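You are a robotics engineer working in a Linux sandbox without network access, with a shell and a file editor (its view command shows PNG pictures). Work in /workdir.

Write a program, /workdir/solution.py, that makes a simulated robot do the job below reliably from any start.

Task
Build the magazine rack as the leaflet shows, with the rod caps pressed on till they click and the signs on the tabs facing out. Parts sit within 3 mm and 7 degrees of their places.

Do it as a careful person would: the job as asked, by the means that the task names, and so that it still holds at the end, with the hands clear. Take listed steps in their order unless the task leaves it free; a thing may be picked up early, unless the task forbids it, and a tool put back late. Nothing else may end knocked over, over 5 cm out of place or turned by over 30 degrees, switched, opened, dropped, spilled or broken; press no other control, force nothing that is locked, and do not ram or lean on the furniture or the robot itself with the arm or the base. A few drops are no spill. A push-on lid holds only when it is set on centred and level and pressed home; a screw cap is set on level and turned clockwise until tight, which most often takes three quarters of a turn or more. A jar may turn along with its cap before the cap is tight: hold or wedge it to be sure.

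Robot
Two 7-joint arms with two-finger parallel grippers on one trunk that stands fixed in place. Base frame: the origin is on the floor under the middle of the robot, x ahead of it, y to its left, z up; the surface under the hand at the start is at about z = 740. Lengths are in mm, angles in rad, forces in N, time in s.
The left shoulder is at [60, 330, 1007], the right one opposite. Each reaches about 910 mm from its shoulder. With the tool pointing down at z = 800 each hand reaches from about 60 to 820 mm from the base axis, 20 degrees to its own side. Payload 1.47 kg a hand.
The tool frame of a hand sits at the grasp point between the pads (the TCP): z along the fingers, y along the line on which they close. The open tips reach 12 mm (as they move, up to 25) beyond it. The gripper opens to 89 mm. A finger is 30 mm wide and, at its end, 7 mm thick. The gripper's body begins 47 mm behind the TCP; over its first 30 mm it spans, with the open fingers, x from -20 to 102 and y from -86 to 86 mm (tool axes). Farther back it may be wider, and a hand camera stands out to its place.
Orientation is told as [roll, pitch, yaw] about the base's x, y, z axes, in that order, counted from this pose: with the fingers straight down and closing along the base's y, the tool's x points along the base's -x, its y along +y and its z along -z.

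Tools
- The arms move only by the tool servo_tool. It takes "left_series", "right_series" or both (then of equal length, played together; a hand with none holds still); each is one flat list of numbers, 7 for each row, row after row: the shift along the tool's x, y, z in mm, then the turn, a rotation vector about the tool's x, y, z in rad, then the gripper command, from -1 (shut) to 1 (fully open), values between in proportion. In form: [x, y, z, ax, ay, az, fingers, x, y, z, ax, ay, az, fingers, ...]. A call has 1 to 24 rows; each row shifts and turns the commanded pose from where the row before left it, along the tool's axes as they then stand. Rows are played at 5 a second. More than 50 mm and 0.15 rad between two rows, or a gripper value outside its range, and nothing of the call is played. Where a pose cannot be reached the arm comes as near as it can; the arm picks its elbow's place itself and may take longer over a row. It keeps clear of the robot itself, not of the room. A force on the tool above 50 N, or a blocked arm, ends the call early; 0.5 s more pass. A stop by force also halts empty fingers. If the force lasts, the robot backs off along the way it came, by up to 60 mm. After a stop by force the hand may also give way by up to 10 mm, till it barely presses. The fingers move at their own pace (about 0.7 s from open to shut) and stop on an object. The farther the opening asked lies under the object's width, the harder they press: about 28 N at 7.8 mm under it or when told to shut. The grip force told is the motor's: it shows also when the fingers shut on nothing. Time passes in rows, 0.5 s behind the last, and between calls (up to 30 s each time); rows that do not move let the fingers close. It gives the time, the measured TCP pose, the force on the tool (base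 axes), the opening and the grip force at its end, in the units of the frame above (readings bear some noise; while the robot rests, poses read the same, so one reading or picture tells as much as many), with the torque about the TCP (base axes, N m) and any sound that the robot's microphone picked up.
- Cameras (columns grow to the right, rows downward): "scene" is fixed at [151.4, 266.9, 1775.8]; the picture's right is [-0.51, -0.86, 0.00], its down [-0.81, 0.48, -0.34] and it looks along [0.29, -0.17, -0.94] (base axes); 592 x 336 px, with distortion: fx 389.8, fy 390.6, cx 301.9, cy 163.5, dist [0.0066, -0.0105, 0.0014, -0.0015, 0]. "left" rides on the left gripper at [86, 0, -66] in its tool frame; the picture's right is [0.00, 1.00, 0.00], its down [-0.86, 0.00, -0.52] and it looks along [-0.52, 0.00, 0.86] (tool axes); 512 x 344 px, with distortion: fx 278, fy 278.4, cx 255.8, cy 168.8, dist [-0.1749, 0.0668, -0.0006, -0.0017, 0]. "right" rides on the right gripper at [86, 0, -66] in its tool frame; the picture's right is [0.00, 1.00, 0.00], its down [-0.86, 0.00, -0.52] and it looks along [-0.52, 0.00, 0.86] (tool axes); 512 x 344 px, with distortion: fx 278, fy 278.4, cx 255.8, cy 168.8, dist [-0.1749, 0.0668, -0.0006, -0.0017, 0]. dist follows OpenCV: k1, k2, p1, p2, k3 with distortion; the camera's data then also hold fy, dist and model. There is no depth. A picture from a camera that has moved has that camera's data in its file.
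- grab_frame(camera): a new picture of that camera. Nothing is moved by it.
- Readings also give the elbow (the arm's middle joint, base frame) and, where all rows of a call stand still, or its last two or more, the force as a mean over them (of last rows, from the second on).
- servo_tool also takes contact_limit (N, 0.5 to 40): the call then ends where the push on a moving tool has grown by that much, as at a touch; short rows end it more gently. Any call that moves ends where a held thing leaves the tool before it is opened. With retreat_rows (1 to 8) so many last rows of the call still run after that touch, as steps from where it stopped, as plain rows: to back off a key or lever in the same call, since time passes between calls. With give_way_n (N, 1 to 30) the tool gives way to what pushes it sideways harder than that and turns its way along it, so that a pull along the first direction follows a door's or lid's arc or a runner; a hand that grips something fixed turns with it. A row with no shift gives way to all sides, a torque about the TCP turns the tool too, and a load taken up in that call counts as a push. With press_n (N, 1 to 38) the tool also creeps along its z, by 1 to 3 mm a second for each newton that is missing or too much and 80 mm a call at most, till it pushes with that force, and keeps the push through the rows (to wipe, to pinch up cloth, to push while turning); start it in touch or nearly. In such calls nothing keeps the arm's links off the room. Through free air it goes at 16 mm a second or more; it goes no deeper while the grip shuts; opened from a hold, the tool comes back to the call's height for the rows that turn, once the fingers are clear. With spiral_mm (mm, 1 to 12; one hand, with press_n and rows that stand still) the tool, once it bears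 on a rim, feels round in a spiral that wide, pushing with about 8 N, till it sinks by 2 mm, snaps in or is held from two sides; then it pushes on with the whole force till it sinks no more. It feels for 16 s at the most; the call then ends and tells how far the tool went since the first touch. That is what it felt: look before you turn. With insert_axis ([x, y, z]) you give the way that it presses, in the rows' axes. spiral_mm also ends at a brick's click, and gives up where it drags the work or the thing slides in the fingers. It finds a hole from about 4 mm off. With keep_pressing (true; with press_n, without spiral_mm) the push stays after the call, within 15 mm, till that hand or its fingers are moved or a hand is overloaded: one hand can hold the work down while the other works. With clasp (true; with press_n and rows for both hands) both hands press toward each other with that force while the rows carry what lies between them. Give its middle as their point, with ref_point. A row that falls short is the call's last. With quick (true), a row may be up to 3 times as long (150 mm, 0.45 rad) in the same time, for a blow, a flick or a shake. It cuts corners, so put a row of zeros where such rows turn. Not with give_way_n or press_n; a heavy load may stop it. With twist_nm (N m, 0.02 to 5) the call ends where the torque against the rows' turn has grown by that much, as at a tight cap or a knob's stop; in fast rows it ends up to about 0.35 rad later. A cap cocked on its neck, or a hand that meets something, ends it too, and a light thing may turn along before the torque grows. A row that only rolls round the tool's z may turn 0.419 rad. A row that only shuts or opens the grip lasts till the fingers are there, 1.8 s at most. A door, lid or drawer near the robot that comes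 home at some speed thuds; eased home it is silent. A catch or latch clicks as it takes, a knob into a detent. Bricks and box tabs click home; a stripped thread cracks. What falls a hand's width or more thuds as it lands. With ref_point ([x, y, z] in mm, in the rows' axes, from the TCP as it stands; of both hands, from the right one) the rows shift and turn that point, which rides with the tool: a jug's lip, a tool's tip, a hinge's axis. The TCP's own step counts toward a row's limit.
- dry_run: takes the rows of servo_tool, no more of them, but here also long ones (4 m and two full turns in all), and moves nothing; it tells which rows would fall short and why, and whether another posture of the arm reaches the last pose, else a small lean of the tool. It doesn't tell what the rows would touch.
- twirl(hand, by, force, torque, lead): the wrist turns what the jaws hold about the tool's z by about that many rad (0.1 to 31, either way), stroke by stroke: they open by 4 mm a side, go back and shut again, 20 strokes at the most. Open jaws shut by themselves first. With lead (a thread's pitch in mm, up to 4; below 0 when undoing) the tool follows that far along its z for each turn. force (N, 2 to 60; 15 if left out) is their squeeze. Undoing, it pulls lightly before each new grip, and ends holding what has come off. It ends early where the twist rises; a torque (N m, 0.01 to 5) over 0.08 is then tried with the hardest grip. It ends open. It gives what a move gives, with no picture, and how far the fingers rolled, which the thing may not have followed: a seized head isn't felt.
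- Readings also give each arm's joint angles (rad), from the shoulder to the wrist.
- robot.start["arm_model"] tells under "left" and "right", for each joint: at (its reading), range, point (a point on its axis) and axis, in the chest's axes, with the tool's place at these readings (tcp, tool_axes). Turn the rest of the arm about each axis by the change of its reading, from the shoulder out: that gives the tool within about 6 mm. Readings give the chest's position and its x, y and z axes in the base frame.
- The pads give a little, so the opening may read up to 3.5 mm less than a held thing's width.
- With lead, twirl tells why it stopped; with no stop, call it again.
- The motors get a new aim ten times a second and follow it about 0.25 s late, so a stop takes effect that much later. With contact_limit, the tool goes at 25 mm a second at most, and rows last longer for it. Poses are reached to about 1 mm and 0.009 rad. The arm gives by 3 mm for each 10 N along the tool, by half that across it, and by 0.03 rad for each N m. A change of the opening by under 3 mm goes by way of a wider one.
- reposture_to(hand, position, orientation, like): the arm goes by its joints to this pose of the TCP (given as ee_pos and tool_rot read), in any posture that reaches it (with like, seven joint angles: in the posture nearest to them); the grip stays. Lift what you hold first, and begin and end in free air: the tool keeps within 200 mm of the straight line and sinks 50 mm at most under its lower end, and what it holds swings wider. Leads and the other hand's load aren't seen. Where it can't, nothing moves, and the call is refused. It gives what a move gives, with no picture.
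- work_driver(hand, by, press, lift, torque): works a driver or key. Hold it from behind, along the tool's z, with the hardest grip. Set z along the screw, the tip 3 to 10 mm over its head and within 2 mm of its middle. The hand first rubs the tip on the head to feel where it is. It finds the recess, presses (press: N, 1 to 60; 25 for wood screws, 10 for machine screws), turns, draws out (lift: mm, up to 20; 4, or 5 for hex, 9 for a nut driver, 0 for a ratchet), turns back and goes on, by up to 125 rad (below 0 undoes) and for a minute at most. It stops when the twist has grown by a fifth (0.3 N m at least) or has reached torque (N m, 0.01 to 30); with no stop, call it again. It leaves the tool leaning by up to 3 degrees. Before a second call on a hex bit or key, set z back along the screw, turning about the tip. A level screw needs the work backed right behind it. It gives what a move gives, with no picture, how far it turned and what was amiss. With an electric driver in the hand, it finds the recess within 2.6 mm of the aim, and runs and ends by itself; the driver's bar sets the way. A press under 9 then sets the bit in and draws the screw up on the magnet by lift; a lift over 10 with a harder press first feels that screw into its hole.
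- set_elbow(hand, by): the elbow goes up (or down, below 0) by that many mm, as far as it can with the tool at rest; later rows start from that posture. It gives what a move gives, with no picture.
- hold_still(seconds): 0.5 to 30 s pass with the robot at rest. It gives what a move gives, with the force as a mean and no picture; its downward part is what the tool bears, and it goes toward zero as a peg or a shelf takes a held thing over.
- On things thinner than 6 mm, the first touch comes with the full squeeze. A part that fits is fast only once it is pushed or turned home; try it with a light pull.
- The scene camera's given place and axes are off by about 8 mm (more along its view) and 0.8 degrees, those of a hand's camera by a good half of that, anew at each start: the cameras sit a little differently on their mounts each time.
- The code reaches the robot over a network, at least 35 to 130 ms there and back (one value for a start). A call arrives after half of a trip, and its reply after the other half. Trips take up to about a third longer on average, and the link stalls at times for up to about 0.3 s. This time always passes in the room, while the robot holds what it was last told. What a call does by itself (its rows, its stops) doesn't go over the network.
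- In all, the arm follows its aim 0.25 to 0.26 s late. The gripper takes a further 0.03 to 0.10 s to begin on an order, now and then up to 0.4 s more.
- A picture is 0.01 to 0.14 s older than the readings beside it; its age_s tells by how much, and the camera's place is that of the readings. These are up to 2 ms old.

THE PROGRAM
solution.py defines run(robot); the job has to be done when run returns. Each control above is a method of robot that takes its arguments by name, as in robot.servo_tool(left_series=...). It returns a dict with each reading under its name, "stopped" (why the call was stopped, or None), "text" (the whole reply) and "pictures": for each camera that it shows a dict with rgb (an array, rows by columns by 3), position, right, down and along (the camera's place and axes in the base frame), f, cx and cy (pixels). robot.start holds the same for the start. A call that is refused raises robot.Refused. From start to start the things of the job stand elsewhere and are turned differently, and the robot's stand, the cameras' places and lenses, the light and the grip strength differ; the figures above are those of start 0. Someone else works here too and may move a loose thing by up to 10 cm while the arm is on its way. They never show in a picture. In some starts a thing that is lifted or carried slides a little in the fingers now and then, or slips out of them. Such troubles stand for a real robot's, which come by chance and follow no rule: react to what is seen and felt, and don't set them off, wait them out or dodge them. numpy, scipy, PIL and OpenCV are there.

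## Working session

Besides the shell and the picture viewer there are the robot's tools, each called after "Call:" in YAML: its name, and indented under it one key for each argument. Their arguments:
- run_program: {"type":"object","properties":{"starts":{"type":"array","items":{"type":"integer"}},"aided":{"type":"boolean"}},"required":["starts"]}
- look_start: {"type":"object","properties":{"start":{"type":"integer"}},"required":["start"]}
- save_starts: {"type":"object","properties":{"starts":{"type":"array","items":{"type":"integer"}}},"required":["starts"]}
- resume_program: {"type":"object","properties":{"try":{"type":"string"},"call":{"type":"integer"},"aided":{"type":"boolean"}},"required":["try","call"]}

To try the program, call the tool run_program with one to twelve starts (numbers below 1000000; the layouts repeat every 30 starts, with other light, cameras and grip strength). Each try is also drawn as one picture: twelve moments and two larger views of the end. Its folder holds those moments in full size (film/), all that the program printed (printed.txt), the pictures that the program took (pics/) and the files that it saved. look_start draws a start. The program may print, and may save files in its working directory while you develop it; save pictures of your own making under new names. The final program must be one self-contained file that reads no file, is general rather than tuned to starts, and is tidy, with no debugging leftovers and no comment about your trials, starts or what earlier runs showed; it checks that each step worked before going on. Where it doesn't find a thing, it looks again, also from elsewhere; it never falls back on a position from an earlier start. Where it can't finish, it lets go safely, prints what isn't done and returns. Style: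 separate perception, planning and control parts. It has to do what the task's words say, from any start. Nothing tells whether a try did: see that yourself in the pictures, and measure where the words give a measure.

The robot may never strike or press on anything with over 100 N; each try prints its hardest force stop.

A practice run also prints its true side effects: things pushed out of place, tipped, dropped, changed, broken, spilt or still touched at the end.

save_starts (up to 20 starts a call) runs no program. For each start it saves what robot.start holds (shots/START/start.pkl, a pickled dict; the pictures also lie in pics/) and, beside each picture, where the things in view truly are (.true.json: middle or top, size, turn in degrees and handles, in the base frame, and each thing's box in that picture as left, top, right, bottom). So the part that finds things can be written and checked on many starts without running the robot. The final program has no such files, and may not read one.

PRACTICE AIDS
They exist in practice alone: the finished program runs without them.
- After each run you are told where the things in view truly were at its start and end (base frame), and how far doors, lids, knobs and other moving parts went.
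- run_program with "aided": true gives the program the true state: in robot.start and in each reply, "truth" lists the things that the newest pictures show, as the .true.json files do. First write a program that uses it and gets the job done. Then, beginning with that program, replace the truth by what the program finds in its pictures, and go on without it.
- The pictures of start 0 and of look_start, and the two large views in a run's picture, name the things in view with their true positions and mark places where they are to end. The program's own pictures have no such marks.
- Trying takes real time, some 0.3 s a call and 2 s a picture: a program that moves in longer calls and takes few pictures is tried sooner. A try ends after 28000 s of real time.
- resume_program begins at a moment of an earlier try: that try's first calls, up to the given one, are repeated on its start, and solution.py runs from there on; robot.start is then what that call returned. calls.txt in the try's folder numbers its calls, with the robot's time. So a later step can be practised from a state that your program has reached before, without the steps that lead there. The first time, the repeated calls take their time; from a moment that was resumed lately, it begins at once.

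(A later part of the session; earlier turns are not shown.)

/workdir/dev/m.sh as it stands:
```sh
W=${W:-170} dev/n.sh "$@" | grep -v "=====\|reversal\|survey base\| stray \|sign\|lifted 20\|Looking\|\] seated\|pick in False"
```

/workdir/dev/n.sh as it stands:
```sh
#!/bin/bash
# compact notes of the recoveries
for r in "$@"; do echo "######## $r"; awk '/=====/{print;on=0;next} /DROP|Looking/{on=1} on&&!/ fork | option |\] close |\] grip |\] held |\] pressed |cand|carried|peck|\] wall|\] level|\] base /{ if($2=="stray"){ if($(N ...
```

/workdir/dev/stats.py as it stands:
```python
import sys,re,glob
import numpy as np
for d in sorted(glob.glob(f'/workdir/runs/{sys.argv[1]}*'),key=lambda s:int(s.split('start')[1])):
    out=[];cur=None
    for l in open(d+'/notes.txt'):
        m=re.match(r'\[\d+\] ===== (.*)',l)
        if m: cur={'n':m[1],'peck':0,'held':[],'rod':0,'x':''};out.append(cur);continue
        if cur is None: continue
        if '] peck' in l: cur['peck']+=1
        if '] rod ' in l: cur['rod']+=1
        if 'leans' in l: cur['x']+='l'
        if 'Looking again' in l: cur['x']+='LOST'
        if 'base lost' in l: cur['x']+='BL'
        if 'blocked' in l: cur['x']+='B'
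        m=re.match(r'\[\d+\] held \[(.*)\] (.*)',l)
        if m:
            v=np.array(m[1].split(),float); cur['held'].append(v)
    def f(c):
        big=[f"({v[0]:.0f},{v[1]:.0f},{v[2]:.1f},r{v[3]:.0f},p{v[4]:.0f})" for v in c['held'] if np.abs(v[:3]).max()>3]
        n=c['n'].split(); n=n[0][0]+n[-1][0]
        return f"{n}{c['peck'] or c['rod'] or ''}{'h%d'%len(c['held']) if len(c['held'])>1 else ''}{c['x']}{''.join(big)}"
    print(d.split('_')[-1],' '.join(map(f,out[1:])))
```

Call:
run_program:
  starts: [32,33,34,35,36,37,38,39,40,41,42,43]

```text
start 32: the program ran to its end; ended at 646 s after 434 calls; force stops 0; side effects: none; picture: runs/036_start32/film.png
truly, at the start (base frame, mm): end board middle [465.0, 417.0, 829.0], turned -90.0 degrees; divider middle [465.0, 465.0, 811.0], turned -90.0 degrees; divider middle [465.0, 369.0, 811.0], turned -90.0 degrees; divider middle [465.0, 273.0, 811.0], turned -90.0 degrees; end board middle [465.0, 321.0, 829.0], turned -90.0 degrees; tie rod middle [516.0, -155.0, 767.0], turned 0.0 degrees; tie rod middle [586.0, -155.0, 767.0], turned 0.0 degrees; season tab middle [355.0, -181.0, 769.0], turned -90.0 degrees; season tab middle [355.0, -55.0, 769.0], turned -90.0 degrees; season tab middle [355.0, -244.0, 769.0], turned -90.0 degrees; season tab middle [355.0, -118.0, 769.0], turned -90.0 degrees; rod cap middle [440.0, -109.0, 760.0], turned -90.0 degrees; rod cap middle [440.0, -189.0, 760.0], turned -90.0 degrees; rack base middle [465.0, 110.0, 759.0], turned -90.0 degrees; rack project board middle [465.0, 110.0, 754.0], turned -90.0 degrees; rack leaflet middle [792.0, 68.0, 873.0], turned -87.0 degrees
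truly, at the end (base frame, mm): end board middle [477.0, 194.0, 839.0], turned -90.0 degrees; divider middle [477.0, 68.0, 821.0], turned -90.0 degrees; divider middle [477.0, 152.0, 821.0], turned -90.0 degrees; divider middle [477.0, 110.0, 821.0], turned -90.0 degrees; end board middle [477.0, 26.0, 839.0], turned -90.0 degrees; tie rod middle [589.0, 108.0, 843.0], turned 0.0 degrees; tie rod middle [365.0, 107.0, 843.0], turned 0.0 degrees; season tab middle [331.0, 173.0, 779.0], turned -90.0 degrees; season tab middle [331.0, 131.0, 779.0], turned -90.0 degrees; season tab middle [331.0, 89.0, 779.0], turned -90.0 degrees; season tab middle [331.0, 47.0, 779.0], turned -90.0 degrees; rod cap middle [589.0, 211.0, 843.0], turned 180.0 degrees; rack base middle [465.0, 110.0, 759.0], turned -90.0 degrees; rack project board middle [465.0, 110.0, 754.0], turned -90.0 degrees
The rack is built.

start 33: the program ran to its end; ended at 673 s after 439 calls; force stops 0; side effects: none; picture: runs/036_start33/film.png
truly, at the start (base frame, mm): end board middle [465.0, 367.0, 829.0], turned -90.0 degrees; divider middle [465.0, 415.0, 811.0], turned -90.0 degrees; divider middle [465.0, 319.0, 811.0], turned -90.0 degrees; divider middle [465.0, 223.0, 811.0], turned -90.0 degrees; end board middle [465.0, 271.0, 829.0], turned -90.0 degrees; tie rod middle [516.0, -205.0, 767.0], turned 0.0 degrees; tie rod middle [586.0, -205.0, 767.0], turned 0.0 degrees; season tab middle [355.0, -231.0, 769.0], turned -90.0 degrees; season tab middle [355.0, -105.0, 769.0], turned -90.0 degrees; season tab middle [355.0, -294.0, 769.0], turned -90.0 degrees; season tab middle [355.0, -168.0, 769.0], turned -90.0 degrees; rod cap middle [440.0, -159.0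, 760.0], turned -90.0 degrees; rod cap middle [440.0, -239.0, 760.0], turned -90.0 degrees; rack base middle [465.0, 60.0, 759.0], turned -90.0 degrees; rack project board middle [465.0, 60.0, 754.0], turned -90.0 degrees; rack leaflet middle [784.0, 187.0, 873.0], turned -93.0 degrees
truly, at the end (base frame, mm): end board middle [477.0, 144.0, 839.0], turned -90.0 degrees; divider middle [477.0, 18.0, 821.0], turned -90.0 degrees; divider middle [477.0, 60.0, 821.0], turned -90.0 degrees; divider middle [477.0, 102.0, 821.0], turned -90.0 degrees; end board middle [477.0, -24.0, 839.0], turned -90.0 degrees; tie rod middle [589.0, 57.0, 843.0], turned 0.0 degrees; tie rod middle [365.0, 58.0, 843.0], turned 0.0 degrees; season tab middle [331.0, 123.0, 779.0], turned -90.0 degrees; season tab middle [331.0, 80.0, 779.0], turned -90.0 degrees; season tab middle [331.0, 38.0, 779.0], turned -90.0 degrees; season tab middle [331.0, -4.0, 779.0], turned -90.0 degrees; rod cap middle [365.0, 161.0, 843.0], turned 179.0 degrees; rod cap middle [589.0, 160.0, 843.0], turned 179.0 degrees; rack base middle [465.0, 60.0, 759.0], turned -90.0 degrees; rack project board middle [465.0, 60.0, 754.0], turned -90.0 degrees
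The rack is built.

start 34: the program ran to its end; ended at 681 s after 463 calls; force stops 0; side effects: none; picture: runs/036_start34/film.png
truly, at the start (base frame, mm): end board middle [465.0, 317.0, 829.0], turned -90.0 degrees; divider middle [465.0, 365.0, 811.0], turned -90.0 degrees; divider middle [465.0, 269.0, 811.0], turned -90.0 degrees; divider middle [465.0, 173.0, 811.0], turned -90.0 degrees; end board middle [465.0, 221.0, 829.0], turned -90.0 degrees; tie rod middle [516.0, -255.0, 767.0], turned 0.0 degrees; tie rod middle [586.0, -255.0, 767.0], turned 0.0 degrees; season tab middle [355.0, -281.0, 769.0], turned -90.0 degrees; season tab middle [355.0, -155.0, 769.0], turned -90.0 degrees; season tab middle [355.0, -344.0, 769.0], turned -90.0 degrees; season tab middle [355.0, -218.0, 769.0], turned -90.0 degrees; rod cap middle [440.0, -209.0, 760.0], turned -90.0 degrees; rod cap middle [440.0, -289.0, 760.0], turned -90.0 degrees; rack base middle [465.0, 10.0, 759.0], turned -90.0 degrees; rack project board middle [465.0, 10.0, 754.0], turned -90.0 degrees; rack leaflet middle [780.0, 69.0, 873.0], turned -91.0 degrees
truly, at the end (base frame, mm): end board middle [477.0, -74.0, 839.0], turned -90.0 degrees; divider middle [476.0, -32.0, 821.0], turned -90.0 degrees; divider middle [476.0, 52.0, 821.0], turned -90.0 degrees; divider middle [476.0, 10.0, 821.0], turned -90.0 degrees; end board middle [476.0, 94.0, 839.0], turned -90.0 degrees; tie rod middle [588.0, 7.0, 843.0], turned 0.0 degrees; tie rod middle [364.0, 7.0, 843.0], turned 0.0 degrees; season tab middle [331.0, 73.0, 779.0], turned -90.0 degrees; season tab middle [330.0, 31.0, 779.0], turned -90.0 degrees; season tab middle [331.0, -11.0, 779.0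], turned -90.0 degrees; season tab middle [331.0, -53.0, 779.0], turned -90.0 degrees; rod cap middle [588.0, 110.0, 843.0], turned 1.0 degrees; rod cap middle [364.0, 110.0, 843.0], turned 180.0 degrees; rack base middle [465.0, 10.0, 759.0], turned -90.0 degrees; rack project board middle [465.0, 10.0, 754.0], turned -90.0 degrees
The rack is built.

start 35: the program ran to its end; ended at 799 s after 514 calls; force stops 0; side effects: none; picture: runs/036_start35/film.png
truly, at the start (base frame, mm): end board middle [465.0, 367.0, 829.0], turned -90.0 degrees; divider middle [465.0, 415.0, 811.0], turned -90.0 degrees; divider middle [465.0, 319.0, 811.0], turned -90.0 degrees; divider middle [465.0, 223.0, 811.0], turned -90.0 degrees; end board middle [465.0, 271.0, 829.0], turned -90.0 degrees; tie rod middle [516.0, -205.0, 767.0], turned 0.0 degrees; tie rod middle [586.0, -205.0, 767.0], turned 0.0 degrees; season tab middle [355.0, -231.0, 769.0], turned -90.0 degrees; season tab middle [355.0, -105.0, 769.0], turned -90.0 degrees; season tab middle [355.0, -294.0, 769.0], turned -90.0 degrees; season tab middle [355.0, -168.0, 769.0], turned -90.0 degrees; rod cap middle [440.0, -159.0, 760.0], turned -90.0 degrees; rod cap middle [440.0, -239.0, 760.0], turned -90.0 degrees; rack base middle [465.0, 60.0, 759.0], turned -90.0 degrees; rack project board middle [465.0, 60.0, 754.0], turned -90.0 degrees
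truly, at the end (base frame, mm): end board middle [477.0, -24.0, 839.0], turned -90.0 degrees; divider middle [477.0, 18.0, 821.0], turned -90.0 degrees; divider middle [476.0, 102.0, 821.0], turned -90.0 degrees; divider middle [476.0, 60.0, 821.0], turned -90.0 degrees; end board middle [476.0, 144.0, 839.0], turned -90.0 degrees; tie rod middle [588.0, 58.0, 843.0], turned 0.0 degrees; tie rod middle [364.0, 57.0, 843.0], turned -180.0 degrees; season tab middle [331.0, 123.0, 779.0], turned -90.0 degrees; season tab middle [331.0, 81.0, 779.0], turned -90.0 degrees; season tab middle [331.0, 39.0, 779.0], turned -90.0 degrees; season tab middle [330.0, -3.0, 779.0], turned -90.0 degrees; rod cap middle [588.0, 161.0, 843.0], turned 1.0 degrees; rod cap middle [364.0, 160.0, 843.0], turned -180.0 degrees; rack base middle [465.0, 60.0, 759.0], turned -90.0 degrees; rack project board middle [465.0, 60.0, 754.0], turned -90.0 degrees
Looking again, since the end board has left the fingers.
The rack is built.

start 36: the program ran to its end; ended at 933 s after 613 calls; force stops 0; side effects: none; picture: runs/036_start36/film.png
truly, at the start (base frame, mm): end board middle [415.0, 467.0, 829.0], turned -90.0 degrees; divider middle [415.0, 515.0, 811.0], turned -90.0 degrees; divider middle [415.0, 419.0, 811.0], turned -90.0 degrees; divider middle [415.0, 323.0, 811.0], turned -90.0 degrees; end board middle [415.0, 371.0, 829.0], turned -90.0 degrees; tie rod middle [465.0, -105.0, 767.0], turned 0.0 degrees; tie rod middle [535.0, -105.0, 767.0], turned 0.0 degrees; season tab middle [305.0, -131.0, 769.0], turned -90.0 degrees; season tab middle [305.0, -5.0, 769.0], turned -90.0 degrees; season tab middle [305.0, -194.0, 769.0], turned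 -90.0 degrees; season tab middle [305.0, -68.0, 769.0], turned -90.0 degrees; rod cap middle [390.0, -59.0, 760.0], turned -90.0 degrees; rod cap middle [390.0, -139.0, 760.0], turned -90.0 degrees; rack base middle [415.0, 160.0, 759.0], turned -90.0 degrees; rack project board middle [415.0, 160.0, 754.0], turned -90.0 degrees; rack leaflet middle [757.0, 113.0, 873.0], turned -101.0 degrees
truly, at the end (base frame, mm): end board middle [427.0, 244.0, 839.0], turned -90.0 degrees; divider middle [427.0, 118.0, 821.0], turned -90.0 degrees; divider middle [427.0, 160.0, 821.0], turned -90.0 degrees; divider middle [427.0, 202.0, 821.0], turned -90.0 degrees; end board middle [427.0, 76.0, 839.0], turned -90.0 degrees; tie rod middle [315.0, 156.0, 843.0], turned 0.0 degrees; tie rod middle [539.0, 158.0, 843.0], turned 0.0 degrees; season tab middle [281.0, 223.0, 779.0], turned -90.0 degrees; season tab middle [281.0, 181.0, 779.0], turned -90.0 degrees; season tab middle [281.0, 139.0, 779.0], turned -90.0 degrees; season tab middle [281.0, 97.0, 779.0], turned -90.0 degrees; rod cap middle [315.0, 259.0, 843.0], turned 1.0 degrees; rack base middle [415.0, 160.0, 759.0], turned -90.0 degrees; rack project board middle [415.0, 160.0, 754.0], turned -90.0 degrees
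The rack is built.

start 37: the program ran to its end; ended at 670 s after 426 calls; force stops 0; side effects: none; picture: runs/036_start37/film.png
truly, at the start (base frame, mm): end board middle [415.0, 367.0, 829.0], turned -90.0 degrees; divider middle [415.0, 415.0, 811.0], turned -90.0 degrees; divider middle [415.0, 319.0, 811.0], turned -90.0 degrees; divider middle [415.0, 223.0, 811.0], turned -90.0 degrees; end board middle [415.0, 271.0, 829.0], turned -90.0 degrees; tie rod middle [466.0, -205.0, 767.0], turned 0.0 degrees; tie rod middle [536.0, -205.0, 767.0], turned 0.0 degrees; season tab middle [305.0, -231.0, 769.0], turned -90.0 degrees; season tab middle [305.0, -105.0, 769.0], turned -90.0 degrees; season tab middle [305.0, -294.0, 769.0], turned -90.0 degrees; season tab middle [305.0, -168.0, 769.0], turned -90.0 degrees; rod cap middle [390.0, -159.0, 760.0], turned -90.0 degrees; rod cap middle [390.0, -239.0, 760.0], turned -90.0 degrees; rack base middle [415.0, 60.0, 759.0], turned -90.0 degrees; rack project board middle [415.0, 60.0, 754.0], turned -90.0 degrees; rack leaflet middle [744.0, 147.0, 873.0], turned -90.0 degrees
truly, at the end (base frame, mm): end board middle [427.0, 144.0, 839.0], turned -90.0 degrees; divider middle [427.0, 18.0, 821.0], turned -90.0 degrees; divider middle [427.0, 102.0, 821.0], turned -90.0 degrees; divider middle [427.0, 60.0, 821.0], turned -90.0 degrees; end board middle [427.0, -24.0, 839.0], turned -90.0 degrees; tie rod middle [539.0, 58.0, 843.0], turned 0.0 degrees; tie rod middle [315.0, 57.0, 843.0], turned 0.0 degrees; season tab middle [281.0, 123.0, 779.0], turned -90.0 degrees; season tab middle [281.0, 81.0, 779.0], turned -90.0 degrees; season tab middle [281.0, 39.0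, 779.0], turned -90.0 degrees; season tab middle [281.0, -3.0, 779.0], turned -90.0 degrees; rod cap middle [315.0, 160.0, 843.0], turned 69.0 degrees; rod cap middle [539.0, 161.0, 843.0], turned 180.0 degrees; rack base middle [415.0, 60.0, 759.0], turned -90.0 degrees; rack project board middle [415.0, 60.0, 754.0], turned -90.0 degrees
The rack is built.

start 38: the program ran to its end; ended at 673 s after 451 calls; force stops 0; side effects: none; picture: runs/036_start38/film.png
truly, at the start (base frame, mm): end board middle [465.0, 367.0, 829.0], turned -90.0 degrees; divider middle [465.0, 415.0, 811.0], turned -90.0 degrees; divider middle [465.0, 319.0, 811.0], turned -90.0 degrees; divider middle [465.0, 223.0, 811.0], turned -90.0 degrees; end board middle [465.0, 271.0, 829.0], turned -90.0 degrees; tie rod middle [516.0, -205.0, 767.0], turned 0.0 degrees; tie rod middle [586.0, -205.0, 767.0], turned 0.0 degrees; season tab middle [355.0, -231.0, 769.0], turned -90.0 degrees; season tab middle [355.0, -105.0, 769.0], turned -90.0 degrees; season tab middle [355.0, -294.0, 769.0], turned -90.0 degrees; season tab middle [355.0, -168.0, 769.0], turned -90.0 degrees; rod cap middle [440.0, -159.0, 760.0], turned -90.0 degrees; rod cap middle [440.0, -239.0, 760.0], turned -90.0 degrees; rack base middle [465.0, 60.0, 759.0], turned -90.0 degrees; rack project board middle [465.0, 60.0, 754.0], turned -90.0 degrees
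truly, at the end (base frame, mm): end board middle [477.0, -24.0, 839.0], turned -90.0 degrees; divider middle [477.0, 18.0, 821.0], turned -90.0 degrees; divider middle [477.0, 60.0, 821.0], turned -90.0 degrees; divider middle [477.0, 102.0, 821.0], turned -90.0 degrees; end board middle [476.0, 144.0, 839.0], turned -90.0 degrees; tie rod middle [589.0, 58.0, 843.0], turned 0.0 degrees; tie rod middle [365.0, 57.0, 843.0], turned 0.0 degrees; season tab middle [331.0, 123.0, 779.0], turned -90.0 degrees; season tab middle [331.0, 81.0, 779.0], turned -90.0 degrees; season tab middle [331.0, 39.0, 779.0], turned -90.0 degrees; season tab middle [331.0, -3.0, 779.0], turned -90.0 degrees; rod cap middle [588.0, 161.0, 843.0], turned 178.0 degrees; rod cap middle [364.0, 160.0, 843.0], turned 1.0 degrees; rack base middle [465.0, 60.0, 759.0], turned -90.0 degrees; rack project board middle [465.0, 60.0, 754.0], turned -90.0 degrees
The rack is built.

start 39: the program ran to its end; ended at 823 s after 543 calls; force stops 0; side effects: none; picture: runs/036_start39/film.png
truly, at the start (base frame, mm): end board middle [465.0, 367.0, 829.0], turned -90.0 degrees; divider middle [465.0, 415.0, 811.0], turned -90.0 degrees; divider middle [465.0, 319.0, 811.0], turned -90.0 degrees; divider middle [465.0, 223.0, 811.0], turned -90.0 degrees; end board middle [465.0, 271.0, 829.0], turned -90.0 degrees; tie rod middle [516.0, -205.0, 767.0], turned 0.0 degrees; tie rod middle [586.0, -205.0, 767.0], turned 0.0 degrees; season tab middle [355.0, -231.0, 769.0], turned -90.0 degrees; season tab middle [355.0, -105.0, 769.0], turned -90.0 degrees; season tab middle [355.0, -294.0, 769.0], turned -90.0 degrees; season tab middle [355.0, -168.0, 769.0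], turned -90.0 degrees; rod cap middle [440.0, -159.0, 760.0], turned -90.0 degrees; rod cap middle [440.0, -239.0, 760.0], turned -90.0 degrees; rack base middle [465.0, 60.0, 759.0], turned -90.0 degrees; rack project board middle [465.0, 60.0, 754.0], turned -90.0 degrees
truly, at the end (base frame, mm): end board middle [477.0, -24.0, 839.0], turned -90.0 degrees; divider middle [477.0, 18.0, 821.0], turned -90.0 degrees; divider middle [477.0, 60.0, 821.0], turned -90.0 degrees; divider middle [477.0, 102.0, 821.0], turned -90.0 degrees; end board middle [477.0, 144.0, 839.0], turned -90.0 degrees; tie rod middle [589.0, 58.0, 843.0], turned 0.0 degrees; tie rod middle [365.0, 57.0, 843.0], turned 0.0 degrees; season tab middle [331.0, 123.0, 779.0], turned -90.0 degrees; season tab middle [331.0, 81.0, 779.0], turned -90.0 degrees; season tab middle [331.0, 39.0, 779.0], turned -90.0 degrees; season tab middle [331.0, -3.0, 779.0], turned -90.0 degrees; rod cap middle [589.0, 161.0, 843.0], turned 0.0 degrees; rod cap middle [365.0, 160.0, 843.0], turned 1.0 degrees; rack base middle [465.0, 60.0, 759.0], turned -90.0 degrees; rack project board middle [465.0, 60.0, 754.0], turned -90.0 degrees
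The rack is built.

start 40: the program ran to its end; ended at 664 s after 446 calls; force stops 0; side effects: none; picture: runs/036_start40/film.png
truly, at the start (base frame, mm): end board middle [515.0, 367.0, 829.0], turned -90.0 degrees; divider middle [515.0, 415.0, 811.0], turned -90.0 degrees; divider middle [515.0, 319.0, 811.0], turned -90.0 degrees; divider middle [515.0, 223.0, 811.0], turned -90.0 degrees; end board middle [515.0, 271.0, 829.0], turned -90.0 degrees; tie rod middle [566.0, -205.0, 767.0], turned 0.0 degrees; tie rod middle [636.0, -205.0, 767.0], turned 0.0 degrees; season tab middle [405.0, -231.0, 769.0], turned -90.0 degrees; season tab middle [405.0, -105.0, 769.0], turned -90.0 degrees; season tab middle [405.0, -294.0, 769.0], turned -90.0 degrees; season tab middle [405.0, -168.0, 769.0], turned -90.0 degrees; rod cap middle [490.0, -159.0, 760.0], turned -90.0 degrees; rod cap middle [490.0, -239.0, 760.0], turned -90.0 degrees; rack base middle [515.0, 60.0, 759.0], turned -90.0 degrees; rack project board middle [515.0, 60.0, 754.0], turned -90.0 degrees
truly, at the end (base frame, mm): end board middle [526.0, 144.0, 839.0], turned -90.0 degrees; divider middle [527.0, 18.0, 821.0], turned -90.0 degrees; divider middle [527.0, 102.0, 821.0], turned -90.0 degrees; divider middle [527.0, 60.0, 821.0], turned -90.0 degrees; end board middle [527.0, -24.0, 839.0], turned -90.0 degrees; tie rod middle [638.0, 58.0, 843.0], turned 0.0 degrees; tie rod middle [415.0, 58.0, 843.0], turned 0.0 degrees; season tab middle [381.0, 123.0, 779.0], turned -90.0 degrees; season tab middle [381.0, 81.0, 779.0], turned -91.0 degrees; season tab middle [381.0, 39.0, 779.0], turned -90.0 degrees; season tab middle [381.0, -3.0, 779.0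], turned -90.0 degrees; rod cap middle [414.0, 161.0, 843.0], turned 0.0 degrees; rod cap middle [638.0, 161.0, 843.0], turned 1.0 degrees; rack base middle [515.0, 60.0, 759.0], turned -90.0 degrees; rack project board middle [515.0, 60.0, 754.0], turned -90.0 degrees
The rack is built.

start 41: the program ran to its end; ended at 569 s after 340 calls; force stops 0; side effects: rack end1 is still touched; picture: runs/036_start41/film.png
truly, at the start (base frame, mm): end board middle [465.0, 467.0, 829.0], turned -90.0 degrees; divider middle [465.0, 515.0, 811.0], turned -90.0 degrees; divider middle [465.0, 419.0, 811.0], turned -90.0 degrees; divider middle [465.0, 323.0, 811.0], turned -90.0 degrees; end board middle [465.0, 371.0, 829.0], turned -90.0 degrees; tie rod middle [516.0, -105.0, 767.0], turned 0.0 degrees; tie rod middle [586.0, -105.0, 767.0], turned 0.0 degrees; season tab middle [355.0, -131.0, 769.0], turned -90.0 degrees; season tab middle [355.0, -5.0, 769.0], turned -90.0 degrees; season tab middle [355.0, -194.0, 769.0], turned -90.0 degrees; season tab middle [355.0, -68.0, 769.0], turned -90.0 degrees; rod cap middle [440.0, -59.0, 760.0], turned -90.0 degrees; rod cap middle [440.0, -139.0, 760.0], turned -90.0 degrees; rack base middle [465.0, 160.0, 759.0], turned -90.0 degrees; rack project board middle [465.0, 160.0, 754.0], turned -90.0 degrees; rack leaflet middle [802.0, 110.0, 873.0], turned -102.0 degrees
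truly, at the end (base frame, mm): end board middle [462.0, 277.0, 976.0], turned -173.0 degrees; divider middle [476.0, 118.0, 821.0], turned -90.0 degrees; divider middle [477.0, 198.0, 822.0], turned -90.0 degrees; divider middle [477.0, 160.0, 821.0], turned -90.0 degrees; end board middle [476.0, 75.0, 839.0], turned -90.0 degrees; tie rod middle [515.0, -105.0, 767.0], turned 0.0 degrees; tie rod middle [585.0, -105.0, 767.0], turned 0.0 degrees; season tab middle [355.0, -131.0, 769.0], turned -90.0 degrees; season tab middle [355.0, -5.0, 769.0], turned -90.0 degrees; season tab middle [355.0, -194.0, 769.0], turned -90.0 degrees; season tab middle [355.0, -68.0, 769.0], turned -90.0 degrees; rod cap middle [440.0, -59.0, 760.0], turned -90.0 degrees; rod cap middle [440.0, -139.0, 760.0], turned -90.0 degrees; rack base middle [465.0, 160.0, 759.0], turned -90.0 degrees; rack project board middle [465.0, 160.0, 754.0], turned -90.0 degrees
Looking again, since the end board has left the fingers.
Looking again, since the end board has left the fingers.
Stopped at: end board 2, since the right hand did not get through: out of reach.
Not done: end board 2, near rod, far rod, near cap, far cap, setting the boards straight, green tab, pink tab, yellow tab, blue tab
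The right hand is not clear, since the right hand did not get through: out of reach

start 42: the program ran to its end; ended at 742 s after 490 calls; force stops 0; side effects: none; picture: runs/036_start42/film.png
truly, at the start (base frame, mm): end board middle [465.0, 317.0, 829.0], turned -90.0 degrees; divider middle [465.0, 365.0, 811.0], turned -90.0 degrees; divider middle [465.0, 269.0, 811.0], turned -90.0 degrees; divider middle [465.0, 173.0, 811.0], turned -90.0 degrees; end board middle [465.0, 221.0, 829.0], turned -90.0 degrees; tie rod middle [516.0, -255.0, 767.0], turned 0.0 degrees; tie rod middle [586.0, -255.0, 767.0], turned 0.0 degrees; season tab middle [355.0, -281.0, 769.0], turned -90.0 degrees; season tab middle [355.0, -155.0, 769.0], turned -90.0 degrees; season tab middle [355.0, -344.0, 769.0], turned -90.0 degrees; season tab middle [355.0, -218.0, 769.0], turned -90.0 degrees; rod cap middle [440.0, -209.0, 760.0], turned -90.0 degrees; rod cap middle [440.0, -289.0, 760.0], turned -90.0 degrees; rack base middle [465.0, 10.0, 759.0], turned -90.0 degrees; rack project board middle [465.0, 10.0, 754.0], turned -90.0 degrees; rack leaflet middle [820.0, -14.0, 873.0], turned -97.0 degrees
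truly, at the end (base frame, mm): end board middle [476.0, 94.0, 839.0], turned -90.0 degrees; divider middle [476.0, -32.0, 821.0], turned -90.0 degrees; divider middle [476.0, 10.0, 821.0], turned -90.0 degrees; divider middle [476.0, 52.0, 821.0], turned -90.0 degrees; end board middle [477.0, -74.0, 839.0], turned -90.0 degrees; tie rod middle [589.0, 8.0, 843.0], turned 0.0 degrees; tie rod middle [364.0, 7.0, 843.0], turned 0.0 degrees; season tab middle [331.0, 73.0, 779.0], turned -90.0 degrees; season tab middle [331.0, 31.0, 779.0], turned -90.0 degrees; season tab middle [331.0, -11.0, 779.0], turned -90.0 degrees; season tab middle [331.0, -53.0, 779.0], turned -90.0 degrees; rod cap middle [365.0, 110.0, 843.0], turned 179.0 degrees; rack base middle [465.0, 10.0, 759.0], turned -90.0 degrees; rack project board middle [465.0, 10.0, 754.0], turned -90.0 degrees
The rack is built.

start 43: the program ran to its end; ended at 1671 s after 1119 calls; force stops 0; side effects: none; picture: runs/036_start43/film.png
truly, at the start (base frame, mm): end board middle [415.0, 467.0, 829.0], turned -90.0 degrees; divider middle [415.0, 515.0, 811.0], turned -90.0 degrees; divider middle [415.0, 419.0, 811.0], turned -90.0 degrees; divider middle [415.0, 323.0, 811.0], turned -90.0 degrees; end board middle [415.0, 371.0, 829.0], turned -90.0 degrees; tie rod middle [466.0, -105.0, 767.0], turned 0.0 degrees; tie rod middle [536.0, -105.0, 767.0], turned 0.0 degrees; season tab middle [305.0, -131.0, 769.0], turned -90.0 degrees; season tab middle [305.0, -5.0, 769.0], turned -90.0 degrees; season tab middle [305.0, -194.0, 769.0], turned -90.0 degrees; season tab middle [305.0, -68.0, 769.0], turned -90.0 degrees; rod cap middle [390.0, -59.0, 760.0],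 turned -90.0 degrees; rod cap middle [390.0, -139.0, 760.0], turned -90.0 degrees; rack base middle [415.0, 160.0, 759.0], turned -90.0 degrees; rack project board middle [415.0, 160.0, 754.0], turned -90.0 degrees; rack leaflet middle [732.0, 131.0, 873.0], turned -94.0 degrees
truly, at the end (base frame, mm): end board middle [427.0, 244.0, 839.0], turned -90.0 degrees; divider middle [427.0, 118.0, 821.0], turned -90.0 degrees; divider middle [427.0, 202.0, 821.0], turned -90.0 degrees; divider middle [427.0, 160.0, 821.0], turned -90.0 degrees; end board middle [427.0, 76.0, 839.0], turned -90.0 degrees; tie rod middle [539.0, 158.0, 843.0], turned 0.0 degrees; tie rod middle [315.0, 158.0, 843.0], turned -180.0 degrees; season tab middle [281.0, 223.0, 779.0], turned -90.0 degrees; season tab middle [281.0, 181.0, 779.0], turned -90.0 degrees; season tab middle [281.0, 139.0, 779.0], turned -90.0 degrees; season tab middle [281.0, 97.0, 779.0], turned -90.0 degrees; rod cap middle [538.0, 261.0, 843.0], turned 1.0 degrees; rod cap middle [315.0, 261.0, 843.0], turned 180.0 degrees; rack base middle [415.0, 160.0, 759.0], turned -90.0 degrees; rack project board middle [415.0, 160.0, 754.0], turned -90.0 degrees
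Looking again, since the divider has left the fingers.
Looking again, since the divider has left the fingers.
Looking again, since the divider has left the fingers.
Looking again, since the green tab has left the fingers.
The rack is built.
```

```bash
cd /workdir; python3 dev/stats.py 036; dev/m.sh 036_start35 036_start41 036_start43
```

```text
start32 d11 d21 d31 e13 e21 nr1l fr1lllll ncl fcl ssl gt1 pt1 yt1 bt2
start33 d14 d21 d31 e11 e21 nr1ll fr1lllll ncl fcl ssl gt1 pt1 yt1 bt1
start34 d13 d21 d34 e11 e23 nr1ll fr1lll ncll fcl ssl gt4 pt1 yt2 bt7
start35 d11 d21 d31 e11LOST(-6,-0,-5.4,r0,p3) e21 nr1ll fr1lll ncl fcll ssl gt2(0,-0,-6.9,r0,p0) pt1 yt3 bt1
start36 d13 d26 d32 e12 e22h2(-0,-0,-5.2,r0,p0) nr1lllll fr1llll nch2l fcllllllllll sslll gt1 pt1 yt3 bt3
start37 d12 d21 d31 e11 e21 nr1ll fr1lll ncl fcl ssl gt2 pt2 yt2 bt1
start38 d11 d21 d32 e14 e21 nr1lll fr1ll ncl fcl sslll gt1 pt2 yt2 bt1
start39 d15 d23 d31 e14 e21 nr1llllllllll fr1ll ncl fcl sslll gt2 pt1 yt2 bt5
start40 d12 d21 d32 e12 e21 nr1llll fr1lll ncl fcl ssl gt4 pt1 yt1 bt1
start41 d14 d25 d33 e11LOST e2LOST
start42 d13 d24 d31 e113h2 e26 nr1ll fr1llll ncl fcl ssl gt5 pt2 yt1 bt2
start43 d11h2LOSTLOST(-3,0,-1.6,r-0,p1)(-1,0,-13.3,r-1,p0) d22 d31LOST e12 e24 nr1ll fr1llllllllll ncl fcl ssl gt3LOST pt1 yt1 bt1
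######## 036_start35
[157] strays [('end board', [10.92, 165.86, 15.37, 52.35, -0.01, 0.03])]
[159] pick right after 0 grasp [-131. 0. 92. 0. -40. 0.] open 33 axis [ 0.63 0.47 -0.62] at [-119. 96. 74.]
[168] pick shut 9.3 [1.7, 4.6, 2.8]
[170] pick lifted 34 False 6.0 [-0.1, -0.4, -1.3] [-0.01, 0.14, 0.01]
[172] handover right 0 [ 0. 0. 167.5 0. 0. 180. ] [ 400. -214.01 1103.85 0. -20. 90. ] [ 400. -65.38 1130.51 0. -20. -90. ]
[180] taken False [ 0.44 0.38 0. -0.08 0.24 0.1 ] 6.0 [0.2, 0.4, -0.7] [0.06, 0.07, -0.01]
[194] afresh [-0.28 0. 0.13 -0. -0. 0. ] 5.9
######## 036_start41
[175] strays [('end board', [9.15, 100.7, 21.17, 30.3, 0.17, 0.04])]
[177] pick left after 0 grasp [ 0. 0. 166. 0. 0. 180.] open 22 axis [-0. 0.5 -0.86] at [ 10. 17. 164.]
[185] pick shut 6.0 [0.2, 4.1, 2.2]
[187] pick lifted 10 False 6.0 [-0.1, -0.5, -1.8] [-0.03, 0.0, 0.02]
[261] strays [('end board', [7.22, 201.43, 15.53, 81.18, 0.08, 0.02])]
[266] pick right after 3 grasp [-133. 0. 69. 0. -65. 0.] open 48 axis [ 0.58 0.15 -0.8 ] at [-113. 142. 39.]
[275] pick shut 11.2 [-5.2, -2.2, 5.6]
[277] pick lifted 188 True 0.1 [-0.2, -0.2, -0.2] [0.01, -0.02, 0.01]
[317] strays [('end board', [28.19, 201.37, 15.05, 81.09, 0.1, 0.01])]
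[320] pick right after 1 grasp [-130. 0. 65. 0. -90. 0.] open 39 axis [ 0.64 -0.12 -0.76] at [-89. 139. 38.]
[328] pick shut 25.7 [-2.8, -2.8, 3.4]
[330] pick lifted 184 False 6.0 [0.0, -0.2, -1.4] [0.01, 0.14, 0.02]
[338] Stopped at: end board 2, since the right hand did not get through: out of reach.
######## 036_start43
[83] strays [('divider', [1.68, 260.01, 14.95, 24.06, -0.03, 0.06])]
[137] pick left after 52 grasp [-146. 0. 55. 0. -65. 0.] open 36 axis [ 0.71 -0.43 -0.55] at [-137. 254. 69.]
[142] pick in True [ -0.35 0.24 -16.84 -0.07 0.06 -0.03] [-0.9, -0.1, 0.5]
[144] pick shut 0.0 [-0.1, -0.1, -0.8]
[185] strays [('divider', [1.63, 260.2, 14.2, 23.96, 0.05, 0.03])]
[216] pick left after 29 grasp [-130. 0. 45. -180. 90. 0.] open 32 axis [ 0.91 -0.39 -0.17] at [-126. 248. 58.]
[224] pick shut 14.1 [-2.9, -3.9, -0.1]
[226] pick lifted 50 False 10.8 [-0.6, 1.9, -0.3] [0.02, -0.03, 0.55]
[267] strays [('divider', [3.13, 261.61, 15.43, 23.88, 0.42, -0.76])]
[317] pick left after 48 grasp [-130. 0. 65. -180. 90. 0.] open 32 axis [ 0.9 -0.4 -0.18] at [-124. 243. 79.]
[325] pick shut 13.9 [0.2, 1.2, 1.3]
[327] pick lifted 50 False 10.9 [0.6, 2.3, -0.1] [0.03, -0.06, 0.51]
[368] lacking divider 1
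[368] strays []
[405] strays [('divider', [-1.91, 272.48, 11.0, 22.91, -4.18, -8.56])]
[407] pick left after 0 grasp [-112. 0. 130. 0. 0. 180.] open 22 axis [ 0.12 0.37 -0.92] at [-129. 240. 122.]
[415] pick shut 6.0 [-0.1, -0.8, -0.1]
[417] pick lifted 10 False 6.0 [0.9, -0.1, -1.5] [-0.03, 0.16, 0.01]
[419] handover left 0 [-131.23 0. 67.9 0. -65. 0. ] [ 400. -14.74 1167.11 0. -32.5 -90. ] [ 400. -64.45 1124.88 -0. -32.5 90. ]
[426] taken False [-1.33 0.08 0.92 0.01 -0.09 0.2 ] 5.9 [0.7, 0.5, -0.2] [-0.01, 0.07, -0.03]
[431] handover right 0 [ 0. 0. 132.5 0. 0. 180. ] [ 399.97 -111.47 1124.95 0.12 -32.54 89.77] [ 400.03 32.29 1108.87 -0.01 -32.54 -89.98]
[438] taken False [-0.3 -0.89 -0.19 -0.18 -0. -0.1 ] 6.1 [2.1, 0.5, -0.2] [0.02, 0.05, 0.15]
[452] afresh [-1.41 0. -0.01 0. 0.14 0. ] 6.3
[497] strays [('divider', [13.86, 32.82, 19.88, -0.06, 0.05, 0.11])]
[499] pick left after 0 grasp [ 0. 0. 130. 0. 0. 180.] open 22 axis [-0. -0. -1.] at [ 14. 33. 150.]
[507] pick shut 6.2 [-0.3, -0.7, -0.5]
[509] pick lifted 10 False 6.2 [0.1, -0.3, -1.1] [0.03, 0.01, 0.04]
[520] afresh [-0.29 0. -0.22 0. 0.02 0. ] 6.1
[615] strays []
[1004] strays []
```

```bash
cd /workdir && awk '$1>=128 && $1<=140 || $1>=185 && $1<=200 || $1>=326' runs/036_start41/trace.txt | cut -c1-260; grep -n "^\[1[89]\|^\[2[0-2]\|^\[13" runs/036_start41/notes.txt | grep -v "option\|fork\|cand" | cut -c1-170
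```

```text
128 grab_ {'camera': 'left'}
129 servo  t193.1 l n1 [463.6, 371.0, 954.1] [   0.    -0.1 -179.8] F[-0.8, -0.4, -0.5] T[0.02, 0.0, 0.0] g21.6 e1306
130 servo  t193.9 l n1 [462.5, 370.8, 942.1] [   0.    -0.1 -179.8] F[0.3, 0.5, 0.1] T[0.02, 0.02, -0.01] g21.6 e1301
131 servo {'contact_limit': 5} t196.1 l n8 [464.5, 370.6, 912.9] [   0.     0.  -179.8] F[0.0, 0.3, 0.1] T[-0.02, 0.0, 0.01] g21.6 e1304
132 servo  t197.3 l n2 [464.4, 370.6, 912.6] [   0.     0.  -179.9] F[-0.3, 0.6, -0.3] T[0.03, 0.05, -0.05] g6.1 e1303
133 servo  t198.5 l n3 [464.2, 370.8, 938.6] [   0.     0.  -179.9] F[0.1, -0.1, -1.2] T[0.01, 0.02, 0.0] g6.1 e1305
134 servo  t201.4 l n12 [475.6, 243.9, 1087.4] [   0.     0.  -179.8] F[0.1, 0.2, -0.5] T[-0.02, 0.0, 0.0] g0.0 e1305 heard: thud
135 servo  t202.6 l n2 [475.5, 244.0, 1087.4] [   0.     0.  -179.8] F[0.1, 1.0, -0.4] T[-0.02, -0.01, 0.0] g22.0 e1305
136 servo  t203.6 l n2 [475.5, 244.0, 1087.4] [   0.     0.  -179.8] F[-0.6, 0.0, -0.4] T[-0.05, 0.0, 0.0] g22.0 e1305
137 servo  t204.4 l n1 [475.5, 244.0, 1087.4] [   0.     0.  -179.8] F[0.4, 0.4, 0.6] T[0.01, 0.01, -0.01] g22.0 e1305
138 servo  t205.2 r n1 [477.0, -27.8, 1125.2] [  0.  -18.8  90. ] F[-0.5, 0.9, -0.1] T[0.01, 0.02, 0.0] g88.7 e1301
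139 servo  t209.2 r n16 [450.1, -599.7, 1079.7] [ 0.1 -0.1 90.1] F[-0.1, -0.3, -0.6] T[0.0, -0.02, -0.01] g88.7 e1302
140 servo  t213.0 l n16 [385.1, 580.1, 1066.9] [  0.   31.2 180. ] F[-0.1, 0.1, 0.4] T[-0.01, -0.01, 0.03] g22.0 e1265
185 servo  t291.6 l n2 [473.7, 178.6, 914.2] [-30.7  -0.1 180. ] F[0.2, 4.1, 2.2] T[0.08, -0.07, 0.04] g6.0 e1286
186 servo {'contact_limit': 15} t293.0 l n4 [474.2, 178.4, 934.5] [-30.3  -0.1 179.9] F[-0.2, 0.5, -1.6] T[-0.05, 0.01, -0.01] g6.0 e1288
187 servo {'contact_limit': 15} t294.0 l n2 [473.9, 177.2, 943.8] [-30.3  -0.1 179.8] F[-0.1, -0.5, -1.8] T[-0.03, 0.0, 0.02] g6.0 e1290
188 servo  t297.0 l n12 [462.9, 389.3, 1107.3] [  0.    0.1 180. ] F[-0.4, -0.5, -1.9] T[0.03, 0.02, 0.04] g6.0 e1305
189 servo  t300.6 r n15 [478.8, -27.6, 1124.2] [  0.1 -18.8  89.9] F[-0.2, 0.6, 0.6] T[0.02, 0.0, 0.01] g88.7 e1302
190 servo  t302.8 l n8 [477.9, 245.7, 1090.5] [  -0.1    0.1 -180. ] F[0.0, 0.7, -0.6] T[0.01, 0.0, -0.02] g6.0 e1304
191 servo  t303.9 r n3 [477.2, -28.5, 1124.5] [  0.  -18.9  90. ] F[-0.6, -0.7, -0.3] T[-0.01, 0.0, 0.01] g88.7 e1300
192 grab_ {'camera': 'right'}
193 servo  t307.3 l n10 [475.4, 76.7, 960.4] [  0.4   0.  180. ] F[0.1, 0.4, -0.8] T[0.05, -0.02, -0.01] g6.0 e1297
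194 servo  t308.1 l n1 [473.0, 77.1, 951.0] [  0.1   2.1 180. ] F[-0.6, 0.2, -2.2] T[0.0, 0.01, -0.01] g6.0 e1299
195 servo  t309.0 l n1 [473.7, 76.3, 947.8] [ -0.1   2.5 180. ] F[-1.0, -1.5, -1.0] T[0.0, 0.01, 0.03] g6.0 e1296
196 servo  t309.8 l n1 [473.4, 76.5, 943.1] [ -0.2   2.5 179.9] F[0.2, -0.6, -1.7] T[0.02, 0.0, 0.01] g6.0 e1296
197 servo {'contact_limit': 3} t312.5 l n11 [474.2, 75.7, 934.9] [ -0.2   2.5 179.9] F[-0.3, 0.3, -1.3] T[0.02, 0.0, 0.0] g6.0 e1297
198 servo {'contact_limit': 3} t314.9 l n9 [467.8, 75.7, 934.3] [ -0.1   2.7 179.9] F[2.1, 1.3, -1.2] T[0.07, -0.3, -0.04] g6.0 e1299
199 servo {'contact_limit': 6} t317.1 l n8 [474.8, 75.9, 928.5] [  0.1   0.1 180. ] F[1.1, 0.4, -0.5] T[0.1, -0.13, -0.08] g6.0 e1294
200 servo {'contact_limit': 6} t317.9 l n1 [474.9, 75.9, 928.2] [  0.1   0.  180. ] F[1.5, 0.8, -1.0] T[0.11, -0.11, -0.07] g6.0 e1294
326 servo  t554.1 r n3 [374.0, 300.6, 788.5] [ 41.2  -8.5 -89.9] F[-3.3, -2.4, 2.9] T[-0.01, -0.69, 0.09] g25.7 e1081
327 servo  t555.3 r n3 [374.0, 300.7, 788.6] [ 41.2  -8.5 -89.9] F[-4.3, -2.3, 1.9] T[-0.01, -0.72, 0.12] g25.7 e1081
328 servo  t556.2 r n2 [374.1, 300.7, 788.8] [ 41.2  -8.5 -89.9] F[-2.8, -2.8, 3.4] T[-0.03, -0.69, 0.14] g25.7 e1081
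329 servo {'contact_limit': 15} t557.6 r n4 [375.9, 300.4, 808.4] [ 41.   -8.5 -89.7] F[-0.6, 1.6, 2.0] T[-0.09, -0.62, 0.29] g21.6 e1093
330 servo {'contact_limit': 15} t565.6 r n24 [378.0, 298.1, 990.7] [ 39.6  -8.7 -90. ] F[0.0, -0.2, -1.4] T[0.01, 0.14, 0.02] g6.0 e1149
331 dry_r  right hand would fall short: row 1, 2 (row 1: the arm is stretched; short by 67.0 mm and 0.0 rad; another posture of the arm reaches the last pose)
332 dry_r  right hand would fall short: row 1, 2 (row 1: the arm is stretched; short by 67.0 mm and 0.0 rad; another posture of the arm reaches the last pose)
333 dry_r  right hand would fall short: row 1, 2 (row 1: the arm is stretched; short by 67.0 mm and 0.0 rad; another posture of the arm reaches the last pose)
334 dry_r  right hand would fall short: row 1, 2 (row 1: the arm is stretched; short by 67.0 mm and 0.0 rad; another posture of the arm reaches the last pose)
335 dry_r  right hand would fall short: row 1, 2 (row 1: the arm is stretched; short by 67.0 mm and 0.0 rad; another posture of the arm reaches the last pose)
336 dry_r  right hand would fall short: row 1, 2 (row 1: the arm is stretched; short by 67.0 mm and 0.0 rad; another posture of the arm reaches the last pose)
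337 dry_r  right hand would fall short: row 1, 2 (row 1: the arm is stretched; short by 67.0 mm and 0.0 rad; another posture of the arm reaches the last pose)
338 servo  t567.6 r n24 [376.9, 298.1, 1075.1] [ 39.7  -8.7 -89.9] F[0.0, -0.4, -1.3] T[0.03, 0.14, -0.01] g6.0 e1124 right hand out of reach, approached as far as the arm can: row 4 (row 4: the arm is stretched; short by 16.0 mm and 0.0 rad)
339 servo  t568.5 l n1 [402.5, 600.9, 1082.0] [  0.1   0.2 179.9] F[-0.4, 0.4, 0.6] T[0.0, 0.0, 0.0] g88.7 e1295
340 servo  t569.3 r n24 [377.5, 297.3, 1077.5] [ 39.7  -8.6 -89.9] F[0.2, 0.1, -2.4] T[0.02, 0.09, 0.01] g6.0 e1119 right hand out of reach, approached as far as the arm can: row 1 (row 1: the arm is stretched; short by 21.0 mm and 0.0 rad)
56:[132] grip 0 6.1 [ 0.41  0.58  1.15  0.02  0.   -0.05]
57:[136] Looking again, since the end board has left the fingers
92:[182] pick in False [-0.64 -0.65 -0.51  0.14  0.24  0.29] [0.5, 0.5, 0.2]
93:[185] pick shut 6.0 [0.2, 4.1, 2.2]
94:[186] pick lifted 20 False 6.0 [-0.2, 0.5, -1.6] [-0.05, 0.01, -0.01]
95:[187] pick lifted 10 False 6.0 [-0.1, -0.5, -1.8] [-0.03, 0.0, 0.02]
96:[192] base [-0.19  0.18  0.11] 1.0
97:[192]    carried [ 0.42 -0.15  0.02  0.26 -0.16 -0.02] 0.8 [ 0.43 -0.15  0.02  0.25 -0.16 -0.02] 0.8
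98:[192] held [ 0.42 -0.15  0.02  0.26 -0.16 -0.02] 0.8
99:[197] peck 0.0 False [-119.84    0.3    -5.46] [-0.3, 0.3, -1.3]
100:[198] wall False -2.0 [2.1, 1.3, -1.2]
101:[199] level [-1.17 -0.66 -6.31 -0.1  -0.27 -0.05] [1.1, 0.4, -0.5] [0.1, -0.13, -0.08]
102:[200] level [-1.41 -0.66 -6.61 -0.1  -0.16 -0.05] [1.5, 0.8, -1.0] [0.11, -0.11, -0.07]
103:[201] seated [ -1.04  -0.83 -10.01   0.02   0.13  -0.05] [0.9, 0.7, 0.3] [0.08, 0.08, -0.03]
104:[204] ===== end board 2
109:[214] close end board [ -0.48 306.6  -19.88   0.     0.     0.03] 0.63
110:[218] grip 0 5.8 [ 0.35  0.07 -1.71  0.13  0.17  0.02]
111:[222] Looking again, since the end board has left the fingers
```

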